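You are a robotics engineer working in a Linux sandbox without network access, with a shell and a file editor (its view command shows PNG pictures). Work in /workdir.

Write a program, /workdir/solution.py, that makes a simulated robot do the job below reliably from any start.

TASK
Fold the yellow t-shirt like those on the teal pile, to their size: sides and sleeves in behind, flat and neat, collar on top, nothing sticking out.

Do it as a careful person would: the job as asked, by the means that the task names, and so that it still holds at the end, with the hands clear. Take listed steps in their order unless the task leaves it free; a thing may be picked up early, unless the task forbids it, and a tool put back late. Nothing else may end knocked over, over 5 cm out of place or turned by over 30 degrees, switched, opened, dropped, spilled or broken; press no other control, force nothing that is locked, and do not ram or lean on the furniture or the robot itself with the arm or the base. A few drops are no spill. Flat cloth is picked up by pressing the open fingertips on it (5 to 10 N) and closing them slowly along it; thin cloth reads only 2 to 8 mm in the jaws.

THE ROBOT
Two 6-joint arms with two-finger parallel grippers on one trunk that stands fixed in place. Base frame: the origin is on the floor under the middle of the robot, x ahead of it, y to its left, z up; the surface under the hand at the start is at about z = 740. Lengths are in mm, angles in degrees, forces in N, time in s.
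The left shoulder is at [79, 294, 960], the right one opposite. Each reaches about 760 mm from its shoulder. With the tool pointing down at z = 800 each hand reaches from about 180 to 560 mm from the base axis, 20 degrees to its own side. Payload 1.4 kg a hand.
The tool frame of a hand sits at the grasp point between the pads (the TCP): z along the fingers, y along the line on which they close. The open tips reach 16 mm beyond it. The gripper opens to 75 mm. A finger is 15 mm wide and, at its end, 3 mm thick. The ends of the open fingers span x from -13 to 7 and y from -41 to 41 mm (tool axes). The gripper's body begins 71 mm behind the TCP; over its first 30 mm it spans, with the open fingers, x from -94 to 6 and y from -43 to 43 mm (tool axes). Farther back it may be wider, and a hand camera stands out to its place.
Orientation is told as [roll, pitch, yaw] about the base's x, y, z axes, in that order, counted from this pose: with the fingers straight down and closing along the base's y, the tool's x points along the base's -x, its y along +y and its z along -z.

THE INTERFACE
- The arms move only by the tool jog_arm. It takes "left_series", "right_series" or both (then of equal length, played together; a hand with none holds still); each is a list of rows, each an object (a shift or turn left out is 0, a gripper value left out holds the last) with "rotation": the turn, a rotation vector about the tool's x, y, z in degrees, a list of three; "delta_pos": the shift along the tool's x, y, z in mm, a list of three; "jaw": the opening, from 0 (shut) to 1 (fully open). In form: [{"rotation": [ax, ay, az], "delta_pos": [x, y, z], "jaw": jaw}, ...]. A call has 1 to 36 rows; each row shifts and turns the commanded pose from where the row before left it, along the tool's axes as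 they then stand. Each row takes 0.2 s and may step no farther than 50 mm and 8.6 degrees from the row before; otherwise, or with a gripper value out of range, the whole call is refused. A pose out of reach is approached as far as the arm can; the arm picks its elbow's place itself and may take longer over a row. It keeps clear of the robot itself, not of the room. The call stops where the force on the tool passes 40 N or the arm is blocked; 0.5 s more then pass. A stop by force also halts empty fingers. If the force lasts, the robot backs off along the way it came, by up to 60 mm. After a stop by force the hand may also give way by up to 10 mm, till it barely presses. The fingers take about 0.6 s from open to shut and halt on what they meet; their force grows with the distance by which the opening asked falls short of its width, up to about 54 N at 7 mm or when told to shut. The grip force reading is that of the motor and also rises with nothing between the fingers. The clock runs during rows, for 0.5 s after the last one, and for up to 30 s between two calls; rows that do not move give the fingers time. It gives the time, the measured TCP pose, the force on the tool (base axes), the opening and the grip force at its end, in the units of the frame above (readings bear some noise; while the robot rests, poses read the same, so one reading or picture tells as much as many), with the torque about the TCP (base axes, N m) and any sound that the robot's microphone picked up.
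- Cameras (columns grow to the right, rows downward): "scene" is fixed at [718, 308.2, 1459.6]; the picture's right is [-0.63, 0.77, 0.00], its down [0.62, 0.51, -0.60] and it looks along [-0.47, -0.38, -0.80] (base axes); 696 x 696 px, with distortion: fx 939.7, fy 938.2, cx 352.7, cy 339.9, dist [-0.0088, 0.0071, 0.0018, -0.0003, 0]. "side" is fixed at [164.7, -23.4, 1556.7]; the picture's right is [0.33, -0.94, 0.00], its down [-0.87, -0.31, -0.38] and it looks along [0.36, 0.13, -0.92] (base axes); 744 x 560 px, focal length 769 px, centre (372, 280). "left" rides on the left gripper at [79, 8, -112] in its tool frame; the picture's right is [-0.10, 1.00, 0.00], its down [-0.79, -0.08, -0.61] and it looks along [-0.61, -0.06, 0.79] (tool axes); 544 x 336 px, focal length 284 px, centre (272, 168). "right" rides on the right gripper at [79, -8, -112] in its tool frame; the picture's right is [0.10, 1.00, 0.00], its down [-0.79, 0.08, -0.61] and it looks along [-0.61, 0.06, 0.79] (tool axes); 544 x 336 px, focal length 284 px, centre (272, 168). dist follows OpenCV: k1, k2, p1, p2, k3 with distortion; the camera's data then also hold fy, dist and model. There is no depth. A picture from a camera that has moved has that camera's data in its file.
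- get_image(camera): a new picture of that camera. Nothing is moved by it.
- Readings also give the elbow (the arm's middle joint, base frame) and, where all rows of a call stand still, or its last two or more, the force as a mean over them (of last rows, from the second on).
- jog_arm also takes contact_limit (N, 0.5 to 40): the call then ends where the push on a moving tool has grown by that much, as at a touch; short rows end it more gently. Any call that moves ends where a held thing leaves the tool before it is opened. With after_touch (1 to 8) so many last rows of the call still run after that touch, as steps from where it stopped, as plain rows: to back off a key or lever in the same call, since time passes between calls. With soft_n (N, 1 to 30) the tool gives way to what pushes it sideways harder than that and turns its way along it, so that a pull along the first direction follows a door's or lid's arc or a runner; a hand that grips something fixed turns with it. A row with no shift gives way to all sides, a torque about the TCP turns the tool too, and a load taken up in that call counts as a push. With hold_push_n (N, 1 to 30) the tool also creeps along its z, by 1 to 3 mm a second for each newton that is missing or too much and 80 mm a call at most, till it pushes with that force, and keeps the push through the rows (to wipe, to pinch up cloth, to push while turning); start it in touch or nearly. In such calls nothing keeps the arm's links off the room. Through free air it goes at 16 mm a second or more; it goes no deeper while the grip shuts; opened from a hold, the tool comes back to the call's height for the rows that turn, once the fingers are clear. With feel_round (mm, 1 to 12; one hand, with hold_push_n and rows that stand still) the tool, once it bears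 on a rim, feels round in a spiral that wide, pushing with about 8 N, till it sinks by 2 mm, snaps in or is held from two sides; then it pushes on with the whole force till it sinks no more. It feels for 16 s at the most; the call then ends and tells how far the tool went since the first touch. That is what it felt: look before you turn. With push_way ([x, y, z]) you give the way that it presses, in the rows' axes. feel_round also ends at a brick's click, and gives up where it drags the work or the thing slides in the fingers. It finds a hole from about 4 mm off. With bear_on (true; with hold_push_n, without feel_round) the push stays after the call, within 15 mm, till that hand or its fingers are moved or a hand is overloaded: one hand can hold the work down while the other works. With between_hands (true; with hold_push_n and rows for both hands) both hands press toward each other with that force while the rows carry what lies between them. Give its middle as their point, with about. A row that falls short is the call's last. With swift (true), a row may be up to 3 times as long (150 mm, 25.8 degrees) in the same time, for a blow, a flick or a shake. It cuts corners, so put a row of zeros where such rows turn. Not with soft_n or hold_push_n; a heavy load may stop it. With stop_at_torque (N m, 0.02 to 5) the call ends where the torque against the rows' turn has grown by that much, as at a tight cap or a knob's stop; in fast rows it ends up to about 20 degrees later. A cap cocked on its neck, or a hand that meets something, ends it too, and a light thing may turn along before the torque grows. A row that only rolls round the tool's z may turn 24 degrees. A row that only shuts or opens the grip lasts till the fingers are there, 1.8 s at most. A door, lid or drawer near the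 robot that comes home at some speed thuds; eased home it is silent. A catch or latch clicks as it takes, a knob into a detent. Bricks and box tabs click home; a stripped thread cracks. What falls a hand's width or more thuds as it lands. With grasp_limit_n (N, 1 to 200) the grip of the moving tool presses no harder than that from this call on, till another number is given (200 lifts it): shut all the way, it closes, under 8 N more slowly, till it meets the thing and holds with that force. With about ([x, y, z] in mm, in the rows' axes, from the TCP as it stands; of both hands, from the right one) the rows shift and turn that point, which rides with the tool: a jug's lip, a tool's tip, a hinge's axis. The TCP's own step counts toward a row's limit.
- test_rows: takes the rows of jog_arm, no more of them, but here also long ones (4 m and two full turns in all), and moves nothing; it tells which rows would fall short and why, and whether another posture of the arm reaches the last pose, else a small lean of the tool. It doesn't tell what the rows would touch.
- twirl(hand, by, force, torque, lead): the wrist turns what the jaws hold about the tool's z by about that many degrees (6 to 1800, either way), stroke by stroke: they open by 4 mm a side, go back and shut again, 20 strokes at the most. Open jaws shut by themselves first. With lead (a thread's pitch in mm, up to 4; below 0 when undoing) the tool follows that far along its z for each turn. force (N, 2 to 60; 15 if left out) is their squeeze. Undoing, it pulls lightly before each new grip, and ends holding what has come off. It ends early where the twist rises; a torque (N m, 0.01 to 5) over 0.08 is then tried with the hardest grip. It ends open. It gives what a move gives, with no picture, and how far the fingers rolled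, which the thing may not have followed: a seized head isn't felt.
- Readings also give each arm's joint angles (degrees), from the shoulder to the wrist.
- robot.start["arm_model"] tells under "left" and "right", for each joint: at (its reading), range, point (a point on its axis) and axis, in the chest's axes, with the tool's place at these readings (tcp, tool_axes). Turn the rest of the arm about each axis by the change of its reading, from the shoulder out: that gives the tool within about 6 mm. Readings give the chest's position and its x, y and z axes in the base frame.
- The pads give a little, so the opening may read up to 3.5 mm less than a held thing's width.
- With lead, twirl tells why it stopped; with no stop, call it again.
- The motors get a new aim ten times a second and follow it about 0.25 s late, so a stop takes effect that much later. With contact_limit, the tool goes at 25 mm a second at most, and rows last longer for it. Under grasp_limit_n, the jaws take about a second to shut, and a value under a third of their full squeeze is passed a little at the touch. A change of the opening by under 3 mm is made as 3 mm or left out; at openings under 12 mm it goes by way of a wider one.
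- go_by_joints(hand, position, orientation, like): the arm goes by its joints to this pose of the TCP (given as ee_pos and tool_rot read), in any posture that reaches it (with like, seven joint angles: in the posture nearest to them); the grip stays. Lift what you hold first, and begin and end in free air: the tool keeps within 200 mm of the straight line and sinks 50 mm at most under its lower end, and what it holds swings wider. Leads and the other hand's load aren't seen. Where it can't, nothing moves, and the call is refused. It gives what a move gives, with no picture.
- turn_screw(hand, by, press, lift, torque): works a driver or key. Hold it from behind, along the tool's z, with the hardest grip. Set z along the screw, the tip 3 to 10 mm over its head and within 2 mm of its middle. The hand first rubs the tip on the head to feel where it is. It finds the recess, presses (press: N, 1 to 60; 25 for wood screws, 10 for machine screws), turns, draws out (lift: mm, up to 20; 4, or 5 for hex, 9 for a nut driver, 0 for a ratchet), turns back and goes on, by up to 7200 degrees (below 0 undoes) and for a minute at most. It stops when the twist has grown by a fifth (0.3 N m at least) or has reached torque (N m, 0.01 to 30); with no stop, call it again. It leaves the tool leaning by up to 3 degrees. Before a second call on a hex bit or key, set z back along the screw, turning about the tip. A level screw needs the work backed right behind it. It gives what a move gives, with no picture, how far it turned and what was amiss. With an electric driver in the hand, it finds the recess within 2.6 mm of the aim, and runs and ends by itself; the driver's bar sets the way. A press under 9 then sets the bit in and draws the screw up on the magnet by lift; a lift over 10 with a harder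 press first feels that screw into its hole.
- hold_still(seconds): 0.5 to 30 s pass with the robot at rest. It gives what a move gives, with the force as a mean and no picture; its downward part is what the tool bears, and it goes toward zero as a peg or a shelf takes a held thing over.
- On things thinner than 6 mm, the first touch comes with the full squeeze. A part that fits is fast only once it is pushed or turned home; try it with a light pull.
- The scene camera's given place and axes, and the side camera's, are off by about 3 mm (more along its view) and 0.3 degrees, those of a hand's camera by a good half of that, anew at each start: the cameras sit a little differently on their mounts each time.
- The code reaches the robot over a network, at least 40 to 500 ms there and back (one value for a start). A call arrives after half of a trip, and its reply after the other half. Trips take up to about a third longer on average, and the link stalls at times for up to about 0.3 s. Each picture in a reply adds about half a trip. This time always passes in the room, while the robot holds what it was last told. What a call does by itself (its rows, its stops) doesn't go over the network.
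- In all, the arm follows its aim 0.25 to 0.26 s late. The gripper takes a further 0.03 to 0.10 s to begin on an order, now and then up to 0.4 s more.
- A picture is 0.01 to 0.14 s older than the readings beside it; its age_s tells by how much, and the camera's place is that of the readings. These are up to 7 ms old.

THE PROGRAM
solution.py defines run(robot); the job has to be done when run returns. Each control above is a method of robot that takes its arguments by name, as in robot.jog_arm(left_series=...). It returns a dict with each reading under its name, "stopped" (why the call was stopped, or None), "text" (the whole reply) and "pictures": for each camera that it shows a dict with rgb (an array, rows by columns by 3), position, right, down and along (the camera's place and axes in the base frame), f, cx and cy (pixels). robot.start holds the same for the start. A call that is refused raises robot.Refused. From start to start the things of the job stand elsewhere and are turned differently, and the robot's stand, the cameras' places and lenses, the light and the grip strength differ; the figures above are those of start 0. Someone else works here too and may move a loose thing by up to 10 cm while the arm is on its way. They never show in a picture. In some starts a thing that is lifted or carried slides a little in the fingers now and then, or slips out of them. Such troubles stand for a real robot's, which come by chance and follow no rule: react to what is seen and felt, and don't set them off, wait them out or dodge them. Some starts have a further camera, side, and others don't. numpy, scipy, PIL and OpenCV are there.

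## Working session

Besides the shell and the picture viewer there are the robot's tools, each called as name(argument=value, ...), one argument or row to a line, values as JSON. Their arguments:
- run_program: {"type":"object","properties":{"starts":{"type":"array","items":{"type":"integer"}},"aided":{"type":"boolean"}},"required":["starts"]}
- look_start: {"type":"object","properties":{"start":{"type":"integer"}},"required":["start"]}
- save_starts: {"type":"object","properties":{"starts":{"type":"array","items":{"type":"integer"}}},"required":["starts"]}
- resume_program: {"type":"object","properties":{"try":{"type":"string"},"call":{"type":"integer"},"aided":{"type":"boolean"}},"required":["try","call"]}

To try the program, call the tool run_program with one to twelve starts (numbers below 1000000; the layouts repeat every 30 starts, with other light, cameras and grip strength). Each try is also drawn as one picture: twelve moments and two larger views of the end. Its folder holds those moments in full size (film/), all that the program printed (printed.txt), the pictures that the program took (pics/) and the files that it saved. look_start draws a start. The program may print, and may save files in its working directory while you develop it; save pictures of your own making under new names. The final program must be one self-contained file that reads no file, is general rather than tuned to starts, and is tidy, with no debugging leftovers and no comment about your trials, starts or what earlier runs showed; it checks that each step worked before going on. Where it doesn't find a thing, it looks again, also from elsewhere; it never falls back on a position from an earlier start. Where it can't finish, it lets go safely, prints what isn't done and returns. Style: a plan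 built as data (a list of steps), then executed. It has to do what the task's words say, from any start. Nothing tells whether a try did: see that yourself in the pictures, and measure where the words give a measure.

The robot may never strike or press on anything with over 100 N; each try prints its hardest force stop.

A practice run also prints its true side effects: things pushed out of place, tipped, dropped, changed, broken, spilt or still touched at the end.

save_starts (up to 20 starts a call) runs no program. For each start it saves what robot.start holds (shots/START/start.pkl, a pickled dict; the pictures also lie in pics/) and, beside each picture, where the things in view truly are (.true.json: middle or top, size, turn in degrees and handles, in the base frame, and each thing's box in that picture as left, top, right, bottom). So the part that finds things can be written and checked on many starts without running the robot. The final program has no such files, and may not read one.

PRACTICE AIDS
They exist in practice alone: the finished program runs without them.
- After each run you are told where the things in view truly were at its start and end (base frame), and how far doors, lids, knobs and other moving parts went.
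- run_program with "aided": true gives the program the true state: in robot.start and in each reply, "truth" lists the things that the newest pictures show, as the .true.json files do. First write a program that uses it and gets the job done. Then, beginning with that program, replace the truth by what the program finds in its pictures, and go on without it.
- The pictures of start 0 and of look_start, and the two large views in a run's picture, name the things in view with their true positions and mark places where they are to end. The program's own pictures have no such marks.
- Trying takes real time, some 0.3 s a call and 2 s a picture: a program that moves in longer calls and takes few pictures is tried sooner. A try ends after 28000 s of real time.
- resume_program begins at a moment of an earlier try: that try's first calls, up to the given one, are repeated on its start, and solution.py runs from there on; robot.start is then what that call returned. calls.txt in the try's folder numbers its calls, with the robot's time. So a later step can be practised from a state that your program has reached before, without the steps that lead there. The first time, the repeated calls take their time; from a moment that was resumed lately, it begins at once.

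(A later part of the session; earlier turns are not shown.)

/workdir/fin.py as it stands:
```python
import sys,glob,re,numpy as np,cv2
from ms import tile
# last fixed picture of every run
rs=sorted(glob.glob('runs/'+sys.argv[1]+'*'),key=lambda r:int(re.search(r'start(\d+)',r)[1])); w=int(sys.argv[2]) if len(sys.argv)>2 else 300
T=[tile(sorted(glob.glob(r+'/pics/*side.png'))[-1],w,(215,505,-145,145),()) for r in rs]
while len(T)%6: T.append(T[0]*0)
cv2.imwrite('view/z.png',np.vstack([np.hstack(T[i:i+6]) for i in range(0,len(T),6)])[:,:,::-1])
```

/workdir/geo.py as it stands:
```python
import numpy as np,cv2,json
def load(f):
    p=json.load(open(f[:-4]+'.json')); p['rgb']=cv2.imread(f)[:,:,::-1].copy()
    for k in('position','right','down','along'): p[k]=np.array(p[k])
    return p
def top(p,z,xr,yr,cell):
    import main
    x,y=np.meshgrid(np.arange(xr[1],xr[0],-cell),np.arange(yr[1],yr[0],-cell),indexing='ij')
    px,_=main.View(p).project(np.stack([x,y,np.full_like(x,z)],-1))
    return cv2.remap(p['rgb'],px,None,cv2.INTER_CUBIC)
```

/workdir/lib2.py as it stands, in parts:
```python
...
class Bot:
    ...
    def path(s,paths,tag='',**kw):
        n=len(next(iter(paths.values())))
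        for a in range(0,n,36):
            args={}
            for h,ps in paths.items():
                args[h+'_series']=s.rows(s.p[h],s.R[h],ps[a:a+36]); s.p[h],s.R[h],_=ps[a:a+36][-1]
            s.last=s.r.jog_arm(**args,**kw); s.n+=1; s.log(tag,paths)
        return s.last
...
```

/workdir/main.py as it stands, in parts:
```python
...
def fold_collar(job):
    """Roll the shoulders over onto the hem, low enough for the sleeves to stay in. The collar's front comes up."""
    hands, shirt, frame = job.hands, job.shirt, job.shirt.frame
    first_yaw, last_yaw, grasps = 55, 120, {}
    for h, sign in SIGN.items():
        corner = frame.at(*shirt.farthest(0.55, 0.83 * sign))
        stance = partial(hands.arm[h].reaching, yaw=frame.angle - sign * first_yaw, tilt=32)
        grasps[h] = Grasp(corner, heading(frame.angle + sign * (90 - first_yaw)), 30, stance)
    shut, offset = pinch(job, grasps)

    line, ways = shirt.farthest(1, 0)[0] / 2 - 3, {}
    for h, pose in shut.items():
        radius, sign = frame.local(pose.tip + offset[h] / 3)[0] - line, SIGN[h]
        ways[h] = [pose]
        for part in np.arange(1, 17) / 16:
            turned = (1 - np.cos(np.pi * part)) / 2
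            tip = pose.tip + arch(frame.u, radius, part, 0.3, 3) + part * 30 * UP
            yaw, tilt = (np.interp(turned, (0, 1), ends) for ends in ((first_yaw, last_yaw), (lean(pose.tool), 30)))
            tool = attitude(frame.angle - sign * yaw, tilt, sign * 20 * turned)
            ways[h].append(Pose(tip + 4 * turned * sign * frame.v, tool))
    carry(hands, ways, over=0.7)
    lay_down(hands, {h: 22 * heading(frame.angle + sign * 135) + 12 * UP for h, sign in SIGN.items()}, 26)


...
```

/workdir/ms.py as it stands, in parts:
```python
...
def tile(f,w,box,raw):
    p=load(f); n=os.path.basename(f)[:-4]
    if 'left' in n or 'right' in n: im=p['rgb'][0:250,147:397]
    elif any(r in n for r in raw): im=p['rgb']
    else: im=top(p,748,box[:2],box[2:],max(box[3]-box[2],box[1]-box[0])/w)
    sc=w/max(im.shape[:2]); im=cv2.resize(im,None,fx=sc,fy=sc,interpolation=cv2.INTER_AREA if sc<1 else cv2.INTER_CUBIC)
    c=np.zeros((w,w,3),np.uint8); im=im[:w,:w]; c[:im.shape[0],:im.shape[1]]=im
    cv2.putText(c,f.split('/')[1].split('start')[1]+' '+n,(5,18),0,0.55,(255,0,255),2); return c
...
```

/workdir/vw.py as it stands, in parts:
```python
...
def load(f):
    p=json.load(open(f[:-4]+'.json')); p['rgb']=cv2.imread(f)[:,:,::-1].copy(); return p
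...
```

```bash
cd /workdir && python3 fin.py 068 300
```

```text
(no output)
```

View /workdir/view/z.png

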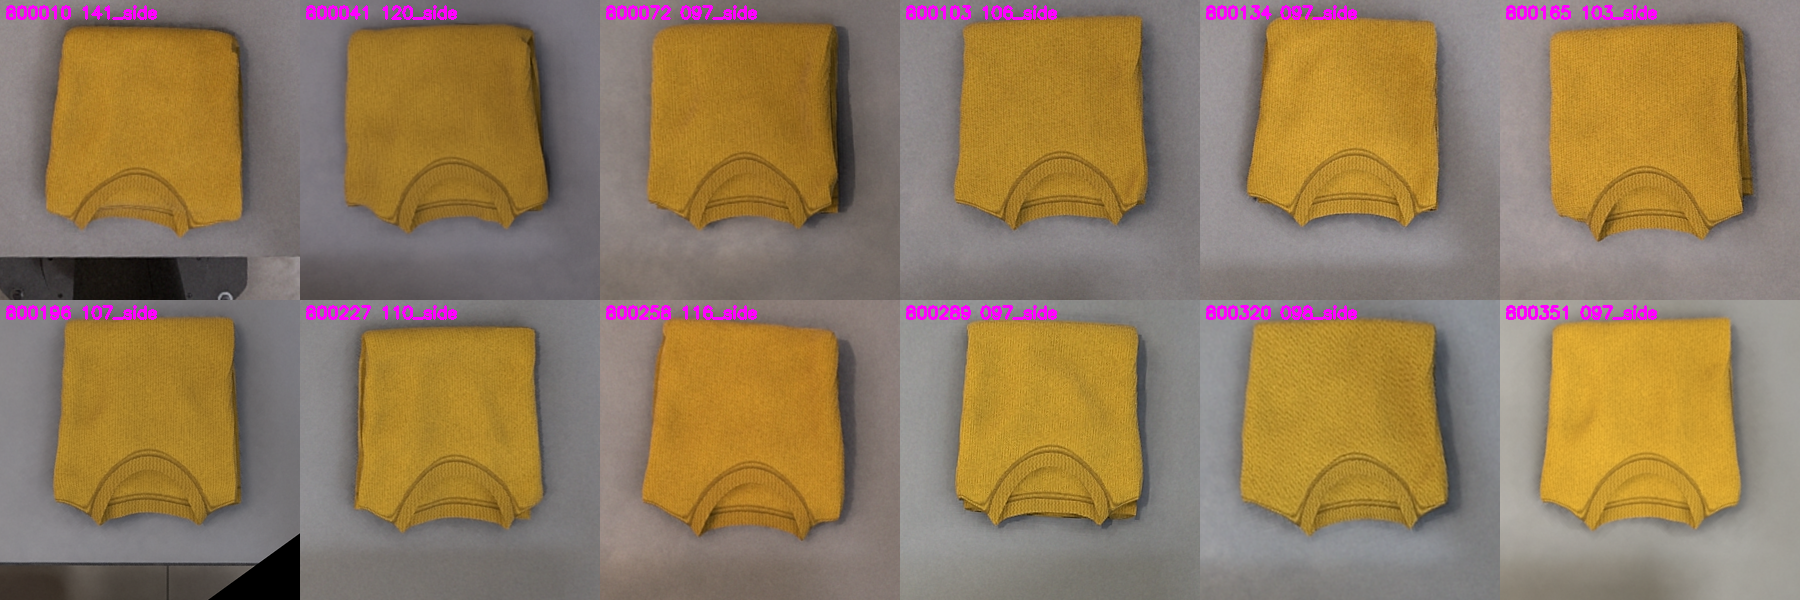

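```bash
cd /workdir && for r in 068_start800010 068_start800041 068_start800258; do echo $r; awk '{printf "%s%s ", $1, ($4=="jog_arm"?"J":"i")}' runs/$r/calls.txt | cut -c150-; ls runs/$r/pics | grep png | tr '\n' ' ' | sed 's/.png//g' | cut -c160-; echo; done
```

```text
068_start800010
i 41i 42J 43J 44i 45i 46J 47J 48J 49J 50J 51J 52i 53i 54J 55J 56i 57i 58i 59J 60J 61i 62i 63J 64J 65i 66i 67J 68J 69i 70i 71J 72J 73J 74J 75J 76J 77i 78i 79J 80J 81i 82i 83i 84J 85J 86i 87i 88J 89J 90i 91i 92J 93J 94J 95J 96J 97J 98i 99i 100J 101i 102J 103J 104J 105J 106i 107i 108J 109i 110J 111J 112J 113J 114J 115i 116i 
 045_side 046_scene 050_side 051_left 052_right 055_left 056_right 067_side 068_scene 072_side 073_left 074_right 077_left 078_right 082_left 083_right 087_left 088_right 097_side 098_scene 101_side 102_left 103_right 107_left 108_right 111_left 112_right 121_side 122_scene 124_side 130_side 131_scene 133_side 141_side 142_scene 

068_start800041
J 41i 42i 43J 44J 45J 46J 47J 48J 49i 50i 51J 52i 53J 54J 55J 56J 57i 58i 59J 60J 61i 62i 63i 64J 65J 66i 67i 68J 69J 70i 71i 72J 73J 74i 75i 76J 77J 78J 79J 80J 81J 82i 83i 84J 85i 86J 87J 88J 89J 90i 91i 92J 93i 94J 95J 96J 97J 98J 99i 100i 
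t 039_side 040_scene 044_side 045_left 046_right 049_left 050_right 060_side 061_scene 064_side 070_side 071_scene 075_side 076_left 077_right 080_left 081_right 085_left 086_right 089_left 090_right 100_side 101_scene 103_side 109_side 110_scene 112_side 120_side 121_scene 

068_start800258
J 41J 42J 43J 44i 45i 46J 47J 48i 49i 50i 51J 52J 53i 54i 55J 56J 57J 58J 59J 60J 61i 62i 63J 64J 65i 66i 67i 68J 69J 70i 71i 72J 73J 74J 75J 76J 77J 78i 79i 80J 81i 82J 83J 84J 85J 86i 87i 88J 89i 90J 91J 92J 93J 94J 95i 96i 
t 032_left 038_side 039_left 043_left 054_side 055_scene 059_side 060_left 061_right 064_left 065_right 075_side 076_scene 080_side 081_left 082_right 085_left 086_right 096_side 097_scene 099_side 105_side 106_scene 108_side 116_side 117_scene 
```

```bash
cd /workdir && python3 - <<'E'
import numpy as np,cv2
from ms import tile
from vw import load
w=256
def t(r,n):
    f=f'runs/068_start{r}/pics/{n}.png'
    if 'side' in n: return tile(f,w,(440,700,-130,130),())
    im=cv2.resize(load(f)['rgb'][60:260,172:372],(w,w),interpolation=cv2.INTER_CUBIC); cv2.putText(im,n,(5,18),0,0.55,(255,0,255),2); return im
rows=[[t(800010,n) for n in '067_side 074_right 078_right 083_right 088_right 097_side 112_right'.split()],
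[t(800041,n) for n in '070_side 077_right 081_right 086_right 090_right 080_left 089_left'.split()]]
cv2.imwrite('view/z.png',np.vstack([np.hstack(r) for r in rows])[:,:,::-1])
E
```

```text
(no output)
```

View /workdir/view/z.png

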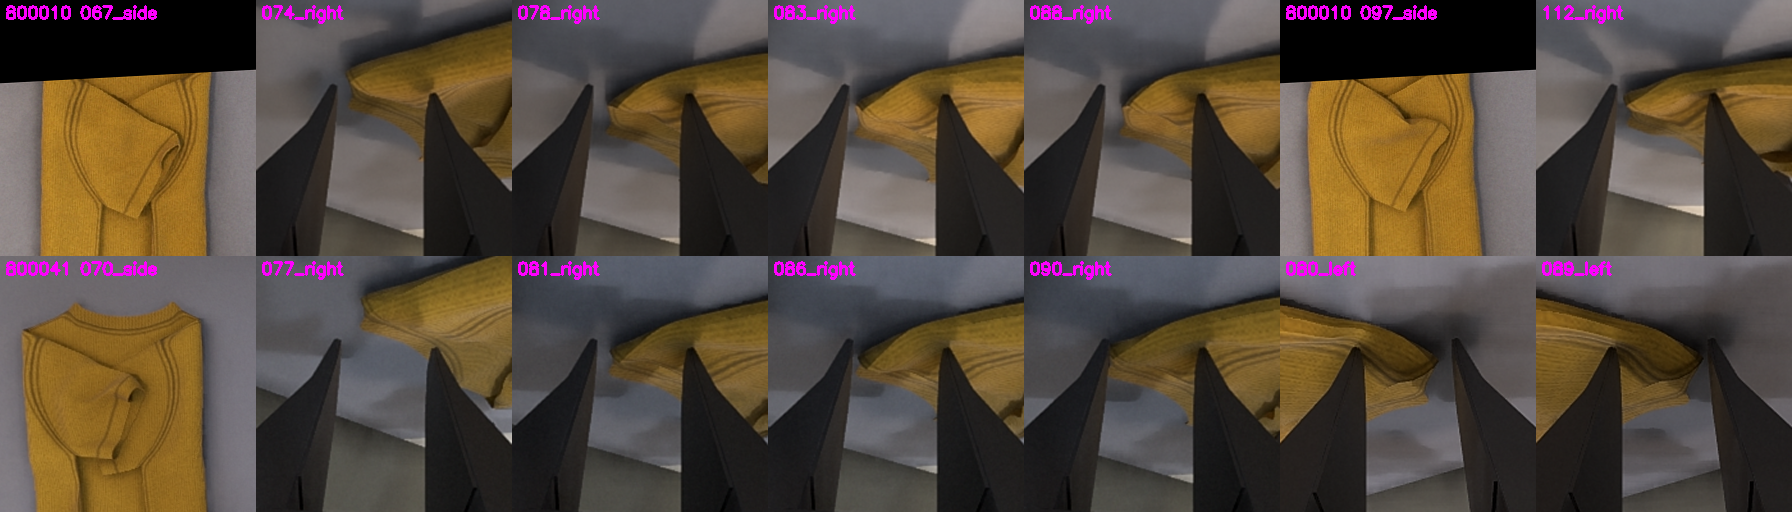

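```bash
cd /workdir && sed -i 's/(90 - first_yaw)), 30, stance)/(90 - first_yaw)), 33, stance)/' main.py && cp main.py solution.py && diff main_039.py solution.py
```

```text
521c521
<         if fit.flat[best] < 0.65:
---
>         if fit.flat[best] < 0.65 or np.mean(told > 0) < 0.02:
674c674
<         grasps[h] = Grasp(corner, heading(frame.angle + sign * (90 - first_yaw)), 36, stance)
---
>         grasps[h] = Grasp(corner, heading(frame.angle + sign * (90 - first_yaw)), 33, stance)
```

run_program(
  starts=[800382,800413,800444,800475,800506,800537,800568,800599,800630,800661,800692,800723],
)

```text
start 800382: the program ran to its end; ended at 147 s after 79 calls; force stops 0; side effects: none; picture: runs/069_start800382/film.png
truly, at the start (base frame, mm): yellow t-shirt middle [458.0, 43.0, 742.0], its own corners (two of the hem, then the upper outer ends) [[253.0, -108.0, 742.0], [252.0, 193.0, 742.0], [558.0, 274.0, 743.0], [560.0, -187.0, 743.0]], the middle of its top edge [638.0, 44.0, 742.0], 100% lying open; folded teal t-shirt middle [454.0, -393.0, 770.0], turned -81.0 degrees; folded teal t-shirt middle [459.0, -384.0, 750.0], turned -83.0 degrees
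truly, at the end (base frame, mm): yellow t-shirt middle [390.0, -3.0, 750.0], its own corners (two of the hem, then the upper outer ends) [[304.0, -56.0, 750.0], [299.0, 32.0, 750.0], [364.0, -37.0, 745.0], [372.0, 34.0, 752.0]], the middle of its top edge [295.0, -7.0, 748.0], 29% lying open; folded teal t-shirt middle [454.0, -393.0, 770.0], turned -81.0 degrees; folded teal t-shirt middle [459.0, -384.0, 750.0], turned -83.0 degrees
The shirt is folded to about 195 x 182 mm.

start 800413: the program ran to its end; ended at 149 s after 87 calls; force stops 0; side effects: none; picture: runs/069_start800413/film.png
truly, at the start (base frame, mm): yellow t-shirt middle [494.0, 53.0, 742.0], its own corners (two of the hem, then the upper outer ends) [[296.0, -107.0, 742.0], [282.0, 194.0, 742.0], [584.0, 288.0, 743.0], [605.0, -172.0, 743.0]], the middle of its top edge [674.0, 61.0, 742.0], 100% lying open; folded teal t-shirt middle [359.0, -417.0, 770.0], turned -93.0 degrees; folded teal t-shirt middle [365.0, -412.0, 750.0], turned -95.0 degrees
truly, at the end (base frame, mm): yellow t-shirt middle [391.0, 2.0, 751.0], its own corners (two of the hem, then the upper outer ends) [[308.0, -30.0, 755.0], [311.0, 42.0, 755.0], [367.0, -26.0, 748.0], [359.0, 49.0, 762.0]], the middle of its top edge [297.0, -3.0, 746.0], 27% lying open; folded teal t-shirt middle [359.0, -417.0, 770.0], turned -93.0 degrees; folded teal t-shirt middle [365.0, -412.0, 750.0], turned -95.0 degrees; glazed lid middle [414.0, 545.0, 758.0], turned 0.0 degrees; short divider middle [414.0, 725.0, 770.0], turned 0.0 degrees; divider rack middle [414.0, 725.0, 753.0], turned -90.0 degrees; short divider middle [414.0, 757.0, 770.0], turned 0.0 degrees
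The shirt is folded to about 194 x 178 mm.

start 800444: the program ran to its end; ended at 151 s after 87 calls; force stops 0; side effects: none; picture: runs/069_start800444/film.png
truly, at the start (base frame, mm): yellow t-shirt middle [430.0, 53.0, 742.0], its own corners (two of the hem, then the upper outer ends) [[211.0, -78.0, 742.0], [240.0, 222.0, 742.0], [552.0, 272.0, 743.0], [508.0, -186.0, 743.0]], the middle of its top edge [609.0, 35.0, 742.0], 100% lying open; folded teal t-shirt middle [324.0, -381.0, 770.0], turned -103.0 degrees; folded teal t-shirt middle [328.0, -377.0, 750.0], turned -105.0 degrees
truly, at the end (base frame, mm): yellow t-shirt middle [395.0, 0.0, 750.0], its own corners (two of the hem, then the upper outer ends) [[322.0, -33.0, 751.0], [329.0, 40.0, 749.0], [341.0, -15.0, 745.0], [357.0, 36.0, 753.0]], the middle of its top edge [293.0, -10.0, 742.0], 31% lying open; folded teal t-shirt middle [324.0, -381.0, 770.0], turned -103.0 degrees; folded teal t-shirt middle [328.0, -377.0, 750.0], turned -105.0 degrees
The shirt is folded to about 206 x 195 mm.

start 800475: the program ran to its end; ended at 146 s after 79 calls; force stops 0; side effects: none; picture: runs/069_start800475/film.png
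truly, at the start (base frame, mm): yellow t-shirt middle [457.0, 123.0, 742.0], its own corners (two of the hem, then the upper outer ends) [[230.0, 7.0, 742.0], [278.0, 305.0, 742.0], [593.0, 335.0, 743.0], [520.0, -120.0, 743.0]], the middle of its top edge [634.0, 95.0, 742.0], 100% lying open; folded teal t-shirt middle [413.0, -344.0, 770.0], turned -94.0 degrees; folded teal t-shirt middle [419.0, -339.0, 750.0], turned -97.0 degrees; glazed lid middle [414.0, 595.0, 758.0], turned 0.0 degrees
truly, at the end (base frame, mm): yellow t-shirt middle [397.0, -10.0, 750.0], its own corners (two of the hem, then the upper outer ends) [[317.0, -41.0, 750.0], [321.0, 28.0, 748.0], [356.0, -58.0, 749.0], [360.0, 33.0, 754.0]], the middle of its top edge [301.0, -19.0, 742.0], 28% lying open; folded teal t-shirt middle [413.0, -344.0, 770.0], turned -94.0 degrees; glazed lid middle [414.0, 595.0, 758.0], turned 0.0 degrees; folded teal t-shirt middle [419.0, -339.0, 750.0], turned -97.0 degrees; short divider middle [414.0, 775.0, 770.0], turned 0.0 degrees; divider rack middle [414.0, 775.0, 753.0], turned -90.0 degrees; short divider middle [414.0, 807.0, 770.0], turned 0.0 degrees
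The shirt is folded to about 202 x 186 mm.

start 800506: the program ran to its end; ended at 219 s after 108 calls; force stops 0; side effects: none; picture: runs/069_start800506/film.png
truly, at the start (base frame, mm): yellow t-shirt middle [525.0, 110.0, 742.0], its own corners (two of the hem, then the upper outer ends) [[329.0, -52.0, 742.0], [312.0, 249.0, 742.0], [612.0, 346.0, 743.0], [639.0, -114.0, 743.0]], the middle of its top edge [705.0, 121.0, 742.0], 100% lying open; folded teal t-shirt middle [537.0, -263.0, 770.0], turned -93.0 degrees; folded teal t-shirt middle [542.0, -258.0, 750.0], turned -95.0 degrees; glazed lid middle [464.0, 645.0, 758.0], turned 0.0 degrees
truly, at the end (base frame, mm): yellow t-shirt middle [391.0, -6.0, 751.0], its own corners (two of the hem, then the upper outer ends) [[298.0, -16.0, 756.0], [313.0, 39.0, 751.0], [394.0, -20.0, 751.0], [358.0, 46.0, 757.0]], the middle of its top edge [299.0, -8.0, 755.0], 28% lying open; folded teal t-shirt middle [537.0, -263.0, 770.0], turned -93.0 degrees; folded teal t-shirt middle [542.0, -258.0, 750.0], turned -95.0 degrees
The shirt is folded to about 193 x 186 mm.

start 800537: the program ran to its end; ended at 133 s after 79 calls; force stops 0; side effects: none; picture: runs/069_start800537/film.png
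truly, at the start (base frame, mm): yellow t-shirt middle [505.0, 2.0, 742.0], its own corners (two of the hem, then the upper outer ends) [[335.0, -188.0, 742.0], [273.0, 107.0, 742.0], [556.0, 248.0, 743.0], [651.0, -202.0, 743.0]], the middle of its top edge [681.0, 39.0, 742.0], 100% lying open; folded teal t-shirt middle [395.0, -398.0, 770.0], turned -92.0 degrees; folded teal t-shirt middle [401.0, -393.0, 750.0], turned -95.0 degrees
truly, at the end (base frame, mm): yellow t-shirt middle [393.0, -1.0, 751.0], its own corners (two of the hem, then the upper outer ends) [[304.0, -27.0, 754.0], [303.0, 31.0, 751.0], [364.0, -40.0, 749.0], [366.0, 46.0, 756.0]], the middle of its top edge [299.0, 4.0, 748.0], 27% lying open; folded teal t-shirt middle [395.0, -398.0, 770.0], turned -92.0 degrees; glazed lid middle [414.0, 495.0, 758.0], turned 0.0 degrees; folded teal t-shirt middle [401.0, -393.0, 750.0], turned -95.0 degrees; short divider middle [414.0, 675.0, 770.0], turned 0.0 degrees; divider rack middle [414.0, 675.0, 753.0], turned -90.0 degrees; short divider middle [414.0, 707.0, 770.0], turned 0.0 degrees
The shirt is folded to about 194 x 179 mm.

start 800568: the program ran to its end; ended at 161 s after 83 calls; force stops 0; side effects: none; picture: runs/069_start800568/film.png
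truly, at the start (base frame, mm): yellow t-shirt middle [466.0, -55.0, 742.0], its own corners (two of the hem, then the upper outer ends) [[280.0, -229.0, 742.0], [244.0, 70.0, 742.0], [539.0, 185.0, 743.0], [593.0, -272.0, 743.0]], the middle of its top edge [645.0, -34.0, 742.0], 100% lying open; folded teal t-shirt middle [428.0, -516.0, 770.0], turned -89.0 degrees; folded teal t-shirt middle [434.0, -511.0, 750.0], turned -92.0 degrees
truly, at the end (base frame, mm): yellow t-shirt middle [395.0, 5.0, 751.0], its own corners (two of the hem, then the upper outer ends) [[308.0, -30.0, 751.0], [319.0, 37.0, 750.0], [354.0, -21.0, 745.0], [369.0, 55.0, 756.0]], the middle of its top edge [299.0, 1.0, 742.0], 29% lying open; folded teal t-shirt middle [428.0, -516.0, 770.0], turned -89.0 degrees; glazed lid middle [414.0, 445.0, 758.0], turned 0.0 degrees; folded teal t-shirt middle [434.0, -511.0, 750.0], turned -92.0 degrees
The shirt is folded to about 200 x 187 mm.

start 800599: the program ran to its end; ended at 151 s after 87 calls; force stops 0; side effects: none; picture: runs/069_start800599/film.png
truly, at the start (base frame, mm): yellow t-shirt middle [415.0, 134.0, 742.0], its own corners (two of the hem, then the upper outer ends) [[258.0, -65.0, 742.0], [178.0, 225.0, 742.0], [452.0, 383.0, 743.0], [574.0, -61.0, 743.0]], the middle of its top edge [589.0, 182.0, 742.0], 100% lying open; folded teal t-shirt middle [314.0, -244.0, 770.0], turned -96.0 degrees; folded teal t-shirt middle [320.0, -239.0, 750.0], turned -98.0 degrees
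truly, at the end (base frame, mm): yellow t-shirt middle [401.0, -4.0, 750.0], its own corners (two of the hem, then the upper outer ends) [[318.0, -40.0, 750.0], [319.0, 28.0, 749.0], [367.0, -50.0, 750.0], [371.0, 46.0, 755.0]], the middle of its top edge [303.0, -11.0, 742.0], 28% lying open; glazed lid middle [364.0, 645.0, 758.0], turned 0.0 degrees; folded teal t-shirt middle [314.0, -244.0, 770.0], turned -96.0 degrees; folded teal t-shirt middle [320.0, -239.0, 750.0], turned -98.0 degrees
The shirt is folded to about 202 x 180 mm.

start 800630: the program ran to its end; ended at 136 s after 83 calls; force stops 0; side effects: none; picture: runs/069_start800630/film.png
truly, at the start (base frame, mm): yellow t-shirt middle [419.0, -42.0, 742.0], its own corners (two of the hem, then the upper outer ends) [[192.0, -156.0, 742.0], [242.0, 141.0, 742.0], [557.0, 168.0, 743.0], [480.0, -286.0, 743.0]], the middle of its top edge [596.0, -72.0, 742.0], 100% lying open; folded teal t-shirt middle [307.0, -435.0, 770.0], turned -91.0 degrees; folded teal t-shirt middle [313.0, -430.0, 750.0], turned -93.0 degrees
truly, at the end (base frame, mm): yellow t-shirt middle [396.0, -2.0, 751.0], its own corners (two of the hem, then the upper outer ends) [[314.0, -35.0, 750.0], [316.0, 33.0, 749.0], [372.0, -28.0, 747.0], [365.0, 38.0, 754.0]], the middle of its top edge [298.0, 0.0, 742.0], 30% lying open; folded teal t-shirt middle [307.0, -435.0, 770.0], turned -91.0 degrees; folded teal t-shirt middle [313.0, -430.0, 750.0], turned -93.0 degrees
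The shirt is folded to about 201 x 186 mm.

start 800661: the program ran to its end; ended at 137 s after 79 calls; force stops 0; side effects: none; picture: runs/069_start800661/film.png
truly, at the start (base frame, mm): yellow t-shirt middle [463.0, -10.0, 742.0], its own corners (two of the hem, then the upper outer ends) [[296.0, -202.0, 742.0], [229.0, 91.0, 742.0], [510.0, 237.0, 743.0], [612.0, -212.0, 743.0]], the middle of its top edge [638.0, 30.0, 742.0], 100% lying open; folded teal t-shirt middle [433.0, -443.0, 770.0], turned -102.0 degrees; folded teal t-shirt middle [437.0, -440.0, 750.0], turned -105.0 degrees
truly, at the end (base frame, mm): yellow t-shirt middle [394.0, 1.0, 751.0], its own corners (two of the hem, then the upper outer ends) [[306.0, -37.0, 750.0], [314.0, 40.0, 749.0], [367.0, -26.0, 745.0], [364.0, 42.0, 754.0]], the middle of its top edge [298.0, -7.0, 747.0], 29% lying open; folded teal t-shirt middle [433.0, -443.0, 770.0], turned -102.0 degrees; glazed lid middle [414.0, 495.0, 758.0], turned 0.0 degrees; folded teal t-shirt middle [437.0, -440.0, 750.0], turned -105.0 degrees
The shirt is folded to about 197 x 184 mm.

start 800692: the program ran to its end; ended at 195 s after 111 calls; force stops 0; side effects: none; picture: runs/069_start800692/film.png
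truly, at the start (base frame, mm): yellow t-shirt middle [510.0, 91.0, 742.0], its own corners (two of the hem, then the upper outer ends) [[332.0, -91.0, 742.0], [283.0, 206.0, 742.0], [572.0, 335.0, 743.0], [647.0, -120.0, 743.0]], the middle of its top edge [687.0, 120.0, 742.0], 100% lying open; folded teal t-shirt middle [412.0, -283.0, 770.0], turned -84.0 degrees; folded teal t-shirt middle [418.0, -275.0, 750.0], turned -87.0 degrees
truly, at the end (base frame, mm): yellow t-shirt middle [393.0, 2.0, 751.0], its own corners (two of the hem, then the upper outer ends) [[303.0, -29.0, 753.0], [320.0, 45.0, 750.0], [364.0, -14.0, 745.0], [356.0, 30.0, 751.0]], the middle of its top edge [296.0, -1.0, 744.0], 30% lying open; folded teal t-shirt middle [412.0, -283.0, 770.0], turned -84.0 degrees; glazed lid middle [464.0, 595.0, 758.0], turned 0.0 degrees; folded teal t-shirt middle [418.0, -275.0, 750.0], turned -87.0 degrees
The shirt is folded to about 199 x 195 mm.

start 800723: the program ran to its end; ended at 138 s after 83 calls; force stops 0; side effects: none; picture: runs/069_start800723/film.png
truly, at the start (base frame, mm): yellow t-shirt middle [454.0, -43.0, 742.0], its own corners (two of the hem, then the upper outer ends) [[248.0, -192.0, 742.0], [250.0, 109.0, 742.0], [556.0, 186.0, 743.0], [553.0, -274.0, 743.0]], the middle of its top edge [634.0, -44.0, 742.0], 100% lying open; folded teal t-shirt middle [365.0, -473.0, 770.0], turned -104.0 degrees; folded teal t-shirt middle [369.0, -470.0, 750.0], turned -106.0 degrees
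truly, at the end (base frame, mm): yellow t-shirt middle [391.0, 6.0, 751.0], its own corners (two of the hem, then the upper outer ends) [[303.0, -22.0, 751.0], [319.0, 49.0, 750.0], [345.0, -14.0, 747.0], [351.0, 42.0, 754.0]], the middle of its top edge [297.0, -7.0, 748.0], 30% lying open; folded teal t-shirt middle [365.0, -473.0, 770.0], turned -104.0 degrees; folded teal t-shirt middle [369.0, -470.0, 750.0], turned -106.0 degrees; glazed lid middle [414.0, 445.0, 758.0], turned 0.0 degrees; short divider middle [414.0, 625.0, 770.0], turned 0.0 degrees; divider rack middle [414.0, 625.0, 753.0], turned -90.0 degrees
The shirt is folded to about 197 x 192 mm.
```

```bash
cd /workdir && python3 fin.py 069 300
```

```text
(no output)
```

View /workdir/view/z.png

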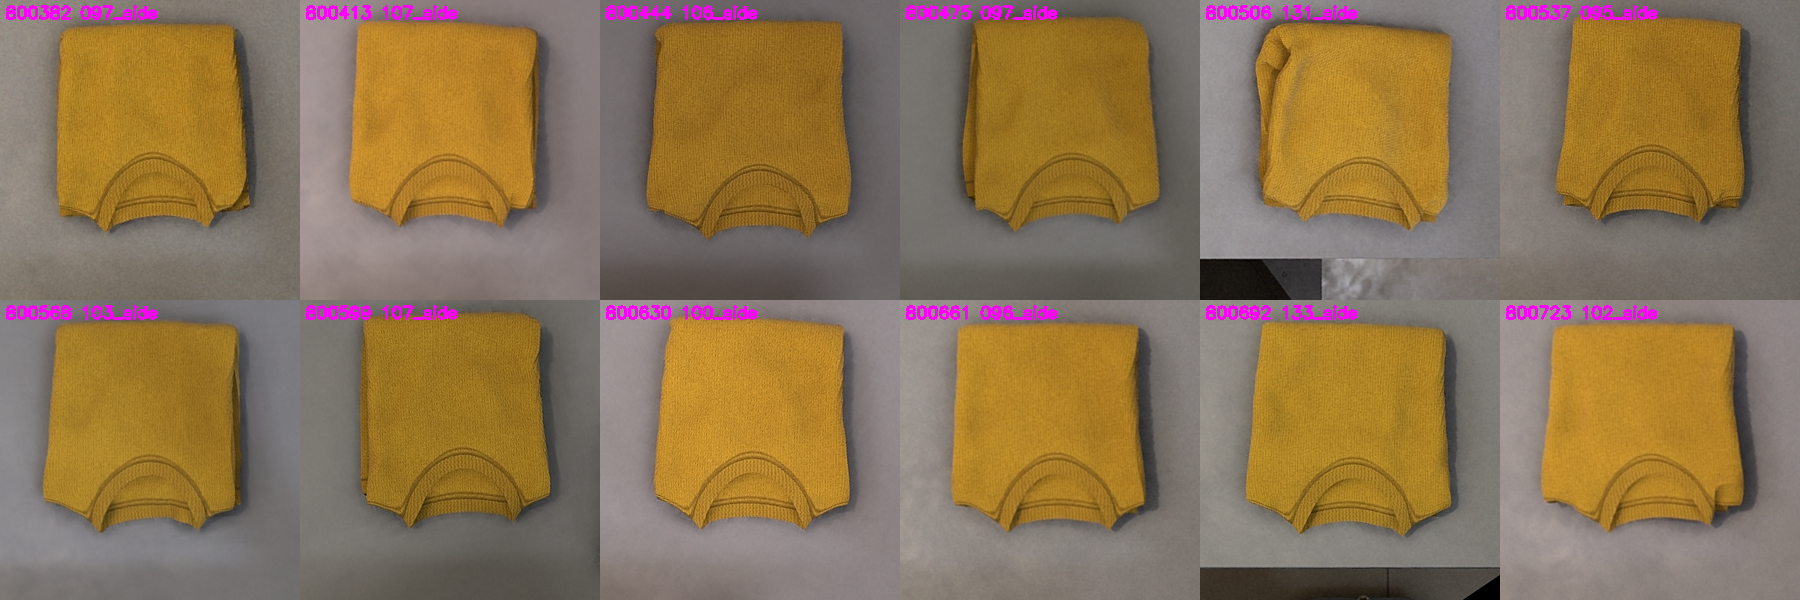

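```bash
cd /workdir && python3 - <<'E'
import glob,os,numpy as np,cv2
from ms import tile
fs=sorted(glob.glob('runs/069_start800506/pics/*.png')); n=lambda f:int(os.path.basename(f)[:3])
pairs=[(p,q) for p,q in zip(fs,fs[1:]) if 'side' in p and 'scene' in q and n(q)<=n(p)+2]
T=[tile(p,340,(200,740,-250,290),()) for p,q in pairs[:-1]]+[tile(f,340,(255,515,-130,130),()) for f in pairs[-1]]
while len(T)%5: T.append(T[0]*0)
cv2.imwrite('view/z.png',np.vstack([np.hstack(T[i:i+5]) for i in range(0,len(T),5)])[:,:,::-1])
E
```

```text
(no output)
```

View /workdir/view/z.png

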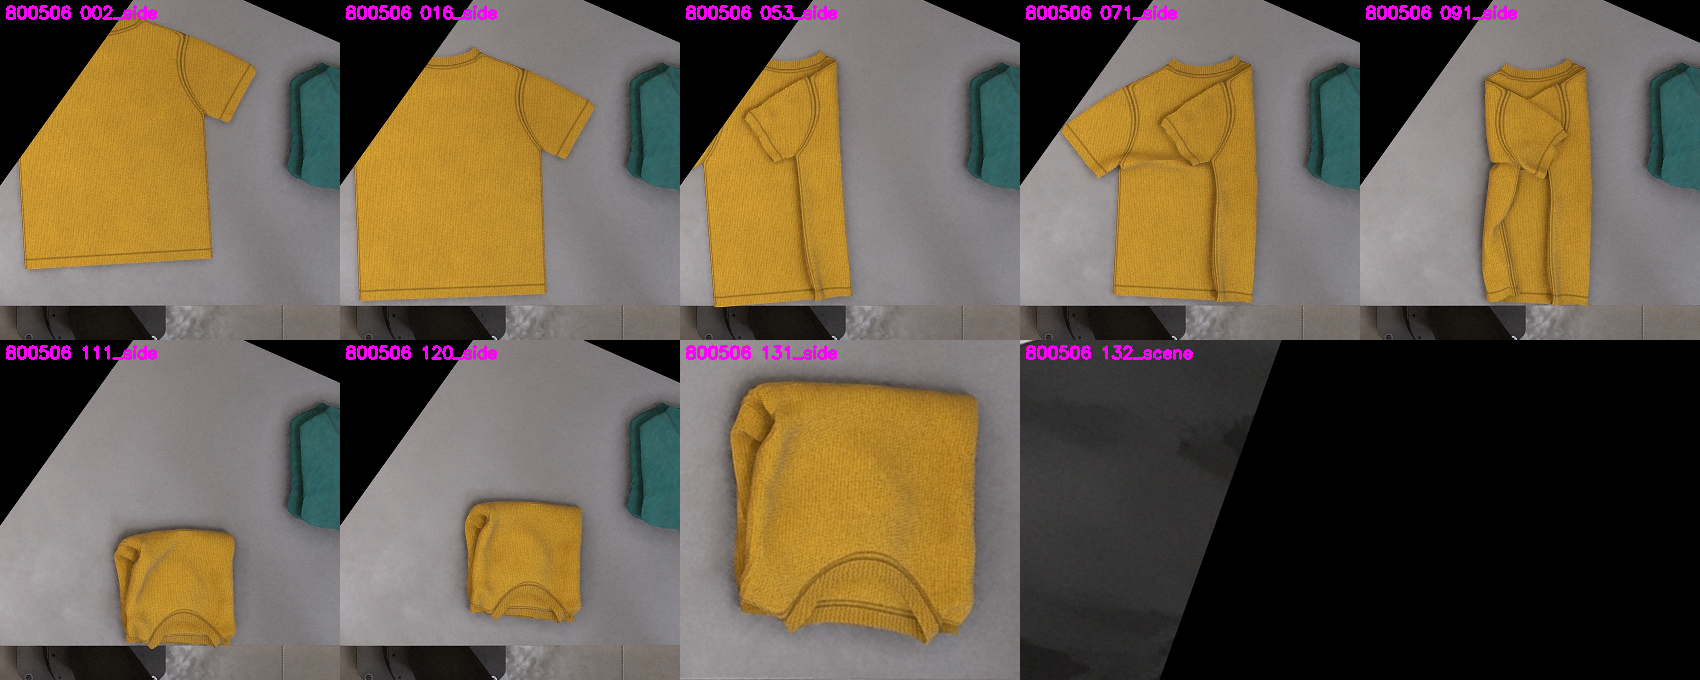

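run_program(
  starts=[800754,800785,800816,800847,800878,800909,800940,800971,801002,801033,801064,801095],
)

```text
start 800754: the program ran to its end; ended at 180 s after 83 calls; force stops 0; side effects: none; picture: runs/070_start800754/film.png
truly, at the start (base frame, mm): yellow t-shirt middle [421.0, 31.0, 742.0], its own corners (two of the hem, then the upper outer ends) [[186.0, -68.0, 742.0], [256.0, 225.0, 742.0], [572.0, 231.0, 743.0], [466.0, -216.0, 743.0]], the middle of its top edge [596.0, -11.0, 742.0], 100% lying open; folded teal t-shirt middle [399.0, -373.0, 770.0], turned -111.0 degrees; folded teal t-shirt middle [402.0, -370.0, 750.0], turned -113.0 degrees
truly, at the end (base frame, mm): yellow t-shirt middle [397.0, -3.0, 751.0], its own corners (two of the hem, then the upper outer ends) [[315.0, -39.0, 753.0], [309.0, 25.0, 751.0], [386.0, -44.0, 750.0], [367.0, 43.0, 757.0]], the middle of its top edge [300.0, 7.0, 746.0], 27% lying open; glazed lid middle [364.0, 545.0, 758.0], turned 0.0 degrees; folded teal t-shirt middle [399.0, -373.0, 770.0], turned -111.0 degrees; folded teal t-shirt middle [402.0, -370.0, 750.0], turned -113.0 degrees
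The shirt is folded to about 198 x 178 mm.

start 800785: the program ran to its end; ended at 139 s after 79 calls; force stops 0; side effects: none; picture: runs/070_start800785/film.png
truly, at the start (base frame, mm): yellow t-shirt middle [410.0, -4.0, 742.0], its own corners (two of the hem, then the upper outer ends) [[182.0, -117.0, 742.0], [234.0, 180.0, 742.0], [549.0, 205.0, 743.0], [469.0, -248.0, 743.0]], the middle of its top edge [587.0, -35.0, 742.0], 100% lying open; folded teal t-shirt middle [364.0, -428.0, 770.0], turned -73.0 degrees; folded teal t-shirt middle [368.0, -418.0, 750.0], turned -75.0 degrees; glazed lid middle [364.0, 495.0, 758.0], turned 0.0 degrees
truly, at the end (base frame, mm): yellow t-shirt middle [387.0, -16.0, 751.0], its own corners (two of the hem, then the upper outer ends) [[315.0, -33.0, 753.0], [305.0, 22.0, 750.0], [359.0, -50.0, 749.0], [349.0, 21.0, 753.0]], the middle of its top edge [292.0, -9.0, 743.0], 28% lying open; folded teal t-shirt middle [364.0, -428.0, 770.0], turned -73.0 degrees; folded teal t-shirt middle [368.0, -418.0, 750.0], turned -75.0 degrees; glazed lid middle [364.0, 495.0, 758.0], turned 0.0 degrees
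The shirt is folded to about 197 x 181 mm.

start 800816: the program ran to its end; ended at 135 s after 87 calls; force stops 0; side effects: none; picture: runs/070_start800816/film.png
truly, at the start (base frame, mm): yellow t-shirt middle [382.0, 84.0, 742.0], its own corners (two of the hem, then the upper outer ends) [[189.0, -82.0, 742.0], [166.0, 219.0, 742.0], [465.0, 322.0, 743.0], [500.0, -137.0, 743.0]], the middle of its top edge [561.0, 98.0, 742.0], 100% lying open; folded teal t-shirt middle [328.0, -318.0, 770.0], turned -100.0 degrees; folded teal t-shirt middle [333.0, -314.0, 750.0], turned -102.0 degrees; glazed lid middle [314.0, 595.0, 758.0], turned 0.0 degrees
truly, at the end (base frame, mm): yellow t-shirt middle [397.0, 2.0, 751.0], its own corners (two of the hem, then the upper outer ends) [[317.0, -21.0, 750.0], [324.0, 42.0, 749.0], [381.0, -9.0, 745.0], [364.0, 43.0, 754.0]], the middle of its top edge [297.0, -4.0, 742.0], 29% lying open; glazed lid middle [314.0, 595.0, 758.0], turned 0.0 degrees; folded teal t-shirt middle [328.0, -318.0, 770.0], turned -100.0 degrees; folded teal t-shirt middle [333.0, -314.0, 750.0], turned -102.0 degrees
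The shirt is folded to about 203 x 186 mm.

start 800847: the program ran to its end; ended at 165 s after 99 calls; force stops 0; side effects: none; picture: runs/070_start800847/film.png
truly, at the start (base frame, mm): yellow t-shirt middle [451.0, 85.0, 742.0], its own corners (two of the hem, then the upper outer ends) [[233.0, -47.0, 742.0], [260.0, 253.0, 742.0], [572.0, 305.0, 743.0], [531.0, -154.0, 743.0]], the middle of its top edge [630.0, 69.0, 742.0], 100% lying open; folded teal t-shirt middle [459.0, -367.0, 770.0], turned -89.0 degrees; folded teal t-shirt middle [465.0, -362.0, 750.0], turned -92.0 degrees; glazed lid middle [414.0, 595.0, 758.0], turned 0.0 degrees
truly, at the end (base frame, mm): yellow t-shirt middle [396.0, -12.0, 751.0], its own corners (two of the hem, then the upper outer ends) [[319.0, -38.0, 750.0], [323.0, 42.0, 748.0], [370.0, -46.0, 750.0], [368.0, 30.0, 751.0]], the middle of its top edge [295.0, -9.0, 742.0], 30% lying open; glazed lid middle [414.0, 595.0, 758.0], turned 0.0 degrees; folded teal t-shirt middle [459.0, -367.0, 770.0], turned -89.0 degrees; folded teal t-shirt middle [465.0, -362.0, 750.0], turned -92.0 degrees; short divider middle [414.0, 775.0, 770.0], turned 0.0 degrees; divider rack middle [414.0, 775.0, 753.0], turned -90.0 degrees; short divider middle [414.0, 807.0, 770.0], turned 0.0 degrees
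The shirt is folded to about 203 x 185 mm.

start 800878: the program ran to its end; ended at 129 s after 79 calls; force stops 0; side effects: none; picture: runs/070_start800878/film.png
truly, at the start (base frame, mm): yellow t-shirt middle [470.0, 96.0, 742.0], its own corners (two of the hem, then the upper outer ends) [[289.0, -83.0, 742.0], [245.0, 215.0, 742.0], [536.0, 338.0, 743.0], [603.0, -117.0, 743.0]], the middle of its top edge [648.0, 122.0, 742.0], 100% lying open; folded teal t-shirt middle [428.0, -347.0, 770.0], turned -78.0 degrees; folded teal t-shirt middle [432.0, -338.0, 750.0], turned -80.0 degrees
truly, at the end (base frame, mm): yellow t-shirt middle [394.0, -6.0, 751.0], its own corners (two of the hem, then the upper outer ends) [[307.0, -43.0, 750.0], [313.0, 41.0, 749.0], [371.0, -34.0, 747.0], [365.0, 35.0, 753.0]], the middle of its top edge [297.0, -17.0, 746.0], 30% lying open; folded teal t-shirt middle [428.0, -347.0, 770.0], turned -78.0 degrees; glazed lid middle [414.0, 595.0, 758.0], turned 0.0 degrees; folded teal t-shirt middle [432.0, -338.0, 750.0], turned -80.0 degrees; short divider middle [414.0, 775.0, 770.0], turned 0.0 degrees; divider rack middle [414.0, 775.0, 753.0], turned -90.0 degrees; short divider middle [414.0, 807.0, 770.0], turned 0.0 degrees
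The shirt is folded to about 196 x 188 mm.

start 800909: the program ran to its end; ended at 181 s after 92 calls; force stops 0; side effects: none; picture: runs/070_start800909/film.png
truly, at the start (base frame, mm): yellow t-shirt middle [463.0, 146.0, 742.0], its own corners (two of the hem, then the upper outer ends) [[290.0, -41.0, 742.0], [233.0, 255.0, 742.0], [518.0, 391.0, 743.0], [606.0, -61.0, 743.0]], the middle of its top edge [640.0, 180.0, 742.0], 100% lying open; folded teal t-shirt middle [378.0, -245.0, 770.0], turned -85.0 degrees; folded teal t-shirt middle [383.0, -238.0, 750.0], turned -88.0 degrees
truly, at the end (base frame, mm): yellow t-shirt middle [391.0, -5.0, 750.0], its own corners (two of the hem, then the upper outer ends) [[302.0, -29.0, 752.0], [313.0, 39.0, 749.0], [359.0, -51.0, 750.0], [357.0, 36.0, 754.0]], the middle of its top edge [299.0, -10.0, 749.0], 28% lying open; glazed lid middle [414.0, 645.0, 758.0], turned 0.0 degrees; folded teal t-shirt middle [378.0, -245.0, 770.0], turned -85.0 degrees; folded teal t-shirt middle [383.0, -238.0, 750.0], turned -88.0 degrees
The shirt is folded to about 194 x 189 mm.

start 800940: the program ran to its end; ended at 144 s after 87 calls; force stops 0; side effects: none; picture: runs/070_start800940/film.png
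truly, at the start (base frame, mm): yellow t-shirt middle [558.0, 68.0, 742.0], its own corners (two of the hem, then the upper outer ends) [[360.0, -92.0, 742.0], [346.0, 209.0, 742.0], [648.0, 303.0, 743.0], [670.0, -157.0, 743.0]], the middle of its top edge [738.0, 77.0, 742.0], 100% lying open; folded teal t-shirt middle [542.0, -320.0, 770.0], turned -96.0 degrees; folded teal t-shirt middle [547.0, -315.0, 750.0], turned -98.0 degrees
truly, at the end (base frame, mm): yellow t-shirt middle [390.0, 2.0, 751.0], its own corners (two of the hem, then the upper outer ends) [[300.0, -26.0, 753.0], [305.0, 37.0, 750.0], [367.0, -38.0, 749.0], [359.0, 48.0, 761.0]], the middle of its top edge [297.0, 17.0, 748.0], 27% lying open; glazed lid middle [464.0, 595.0, 758.0], turned 0.0 degrees; folded teal t-shirt middle [542.0, -320.0, 770.0], turned -96.0 degrees; folded teal t-shirt middle [547.0, -315.0, 750.0], turned -98.0 degrees; short divider middle [464.0, 775.0, 770.0], turned 0.0 degrees; divider rack middle [464.0, 775.0, 753.0], turned -90.0 degrees; short divider middle [464.0, 807.0, 770.0], turned 0.0 degrees
The shirt is folded to about 194 x 177 mm.

start 800971: the program ran to its end; ended at 147 s after 87 calls; force stops 0; side effects: none; picture: runs/070_start800971/film.png
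truly, at the start (base frame, mm): yellow t-shirt middle [504.0, -11.0, 742.0], its own corners (two of the hem, then the upper outer ends) [[283.0, -137.0, 742.0], [317.0, 162.0, 742.0], [630.0, 207.0, 743.0], [578.0, -251.0, 743.0]], the middle of its top edge [683.0, -31.0, 742.0], 100% lying open; folded teal t-shirt middle [386.0, -440.0, 770.0], turned -95.0 degrees; folded teal t-shirt middle [392.0, -436.0, 750.0], turned -97.0 degrees
truly, at the end (base frame, mm): yellow t-shirt middle [386.0, 1.0, 750.0], its own corners (two of the hem, then the upper outer ends) [[294.0, -34.0, 750.0], [305.0, 38.0, 749.0], [350.0, -14.0, 745.0], [350.0, 29.0, 754.0]], the middle of its top edge [291.0, -9.0, 748.0], 30% lying open; folded teal t-shirt middle [386.0, -440.0, 770.0], turned -95.0 degrees; folded teal t-shirt middle [392.0, -436.0, 750.0], turned -97.0 degrees; glazed lid middle [414.0, 495.0, 758.0], turned 0.0 degrees
The shirt is folded to about 196 x 194 mm.

start 801002: the program ran to its end; ended at 150 s after 79 calls; force stops 0; side effects: none; picture: runs/070_start801002/film.png
truly, at the start (base frame, mm): yellow t-shirt middle [457.0, -52.0, 742.0], its own corners (two of the hem, then the upper outer ends) [[321.0, -267.0, 742.0], [212.0, 14.0, 742.0], [468.0, 199.0, 743.0], [635.0, -230.0, 743.0]], the middle of its top edge [625.0, 13.0, 742.0], 100% lying open; folded teal t-shirt middle [322.0, -465.0, 770.0], turned -76.0 degrees; folded teal t-shirt middle [326.0, -455.0, 750.0], turned -78.0 degrees
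truly, at the end (base frame, mm): yellow t-shirt middle [395.0, 5.0, 750.0], its own corners (two of the hem, then the upper outer ends) [[305.0, -36.0, 753.0], [309.0, 43.0, 749.0], [368.0, -38.0, 750.0], [369.0, 55.0, 755.0]], the middle of its top edge [300.0, -7.0, 748.0], 28% lying open; folded teal t-shirt middle [322.0, -465.0, 770.0], turned -76.0 degrees; folded teal t-shirt middle [326.0, -455.0, 750.0], turned -78.0 degrees
The shirt is folded to about 199 x 179 mm.

start 801033: the program ran to its end; ended at 133 s after 79 calls; force stops 0; side effects: none; picture: runs/070_start801033/film.png
truly, at the start (base frame, mm): yellow t-shirt middle [483.0, 50.0, 742.0], its own corners (two of the hem, then the upper outer ends) [[256.0, -64.0, 742.0], [306.0, 233.0, 742.0], [621.0, 261.0, 743.0], [544.0, -193.0, 743.0]], the middle of its top edge [660.0, 20.0, 742.0], 100% lying open; folded teal t-shirt middle [452.0, -371.0, 770.0], turned -110.0 degrees; folded teal t-shirt middle [455.0, -369.0, 750.0], turned -112.0 degrees
truly, at the end (base frame, mm): yellow t-shirt middle [395.0, 0.0, 751.0], its own corners (two of the hem, then the upper outer ends) [[299.0, -29.0, 760.0], [307.0, 35.0, 749.0], [358.0, -22.0, 746.0], [391.0, 30.0, 760.0]], the middle of its top edge [304.0, -15.0, 757.0], 28% lying open; glazed lid middle [414.0, 545.0, 758.0], turned 0.0 degrees; folded teal t-shirt middle [452.0, -371.0, 770.0], turned -110.0 degrees; folded teal t-shirt middle [455.0, -369.0, 750.0], turned -112.0 degrees; divider rack middle [414.0, 725.0, 753.0], turned -90.0 degrees
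The shirt is folded to about 196 x 183 mm.

start 801064: the program ran to its end; ended at 156 s after 87 calls; force stops 0; side effects: none; picture: runs/070_start801064/film.png
truly, at the start (base frame, mm): yellow t-shirt middle [465.0, 48.0, 742.0], its own corners (two of the hem, then the upper outer ends) [[239.0, -68.0, 742.0], [286.0, 229.0, 742.0], [601.0, 260.0, 743.0], [528.0, -195.0, 743.0]], the middle of its top edge [643.0, 20.0, 742.0], 100% lying open; folded teal t-shirt middle [443.0, -389.0, 770.0], turned -97.0 degrees; folded teal t-shirt middle [448.0, -384.0, 750.0], turned -99.0 degrees
truly, at the end (base frame, mm): yellow t-shirt middle [397.0, 5.0, 751.0], its own corners (two of the hem, then the upper outer ends) [[311.0, -26.0, 750.0], [319.0, 33.0, 749.0], [355.0, -28.0, 748.0], [368.0, 53.0, 756.0]], the middle of its top edge [299.0, -4.0, 744.0], 28% lying open; glazed lid middle [414.0, 545.0, 758.0], turned 0.0 degrees; folded teal t-shirt middle [443.0, -389.0, 770.0], turned -97.0 degrees; folded teal t-shirt middle [448.0, -384.0, 750.0], turned -99.0 degrees; short divider middle [414.0, 725.0, 770.0], turned 0.0 degrees; divider rack middle [414.0, 725.0, 753.0], turned -90.0 degrees; short divider middle [414.0, 757.0, 770.0], turned 0.0 degrees
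The shirt is folded to about 201 x 182 mm.

start 801095: the program ran to its end; ended at 168 s after 87 calls; force stops 0; side effects: none; picture: runs/070_start801095/film.png
truly, at the start (base frame, mm): yellow t-shirt middle [453.0, -45.0, 742.0], its own corners (two of the hem, then the upper outer ends) [[255.0, -205.0, 742.0], [241.0, 96.0, 742.0], [543.0, 190.0, 743.0], [565.0, -270.0, 743.0]], the middle of its top edge [633.0, -36.0, 742.0], 100% lying open; folded teal t-shirt middle [414.0, -486.0, 770.0], turned -65.0 degrees; folded teal t-shirt middle [416.0, -476.0, 750.0], turned -68.0 degrees
truly, at the end (base frame, mm): yellow t-shirt middle [389.0, -7.0, 751.0], its own corners (two of the hem, then the upper outer ends) [[311.0, -44.0, 751.0], [309.0, 19.0, 750.0], [360.0, -38.0, 756.0], [359.0, 28.0, 759.0]], the middle of its top edge [292.0, -6.0, 744.0], 27% lying open; folded teal t-shirt middle [414.0, -486.0, 770.0], turned -65.0 degrees; folded teal t-shirt middle [416.0, -476.0, 750.0], turned -68.0 degrees
The shirt is folded to about 200 x 184 mm.
```

```bash
cd /workdir && python3 fin.py 070 300
```

```text
(no output)
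```

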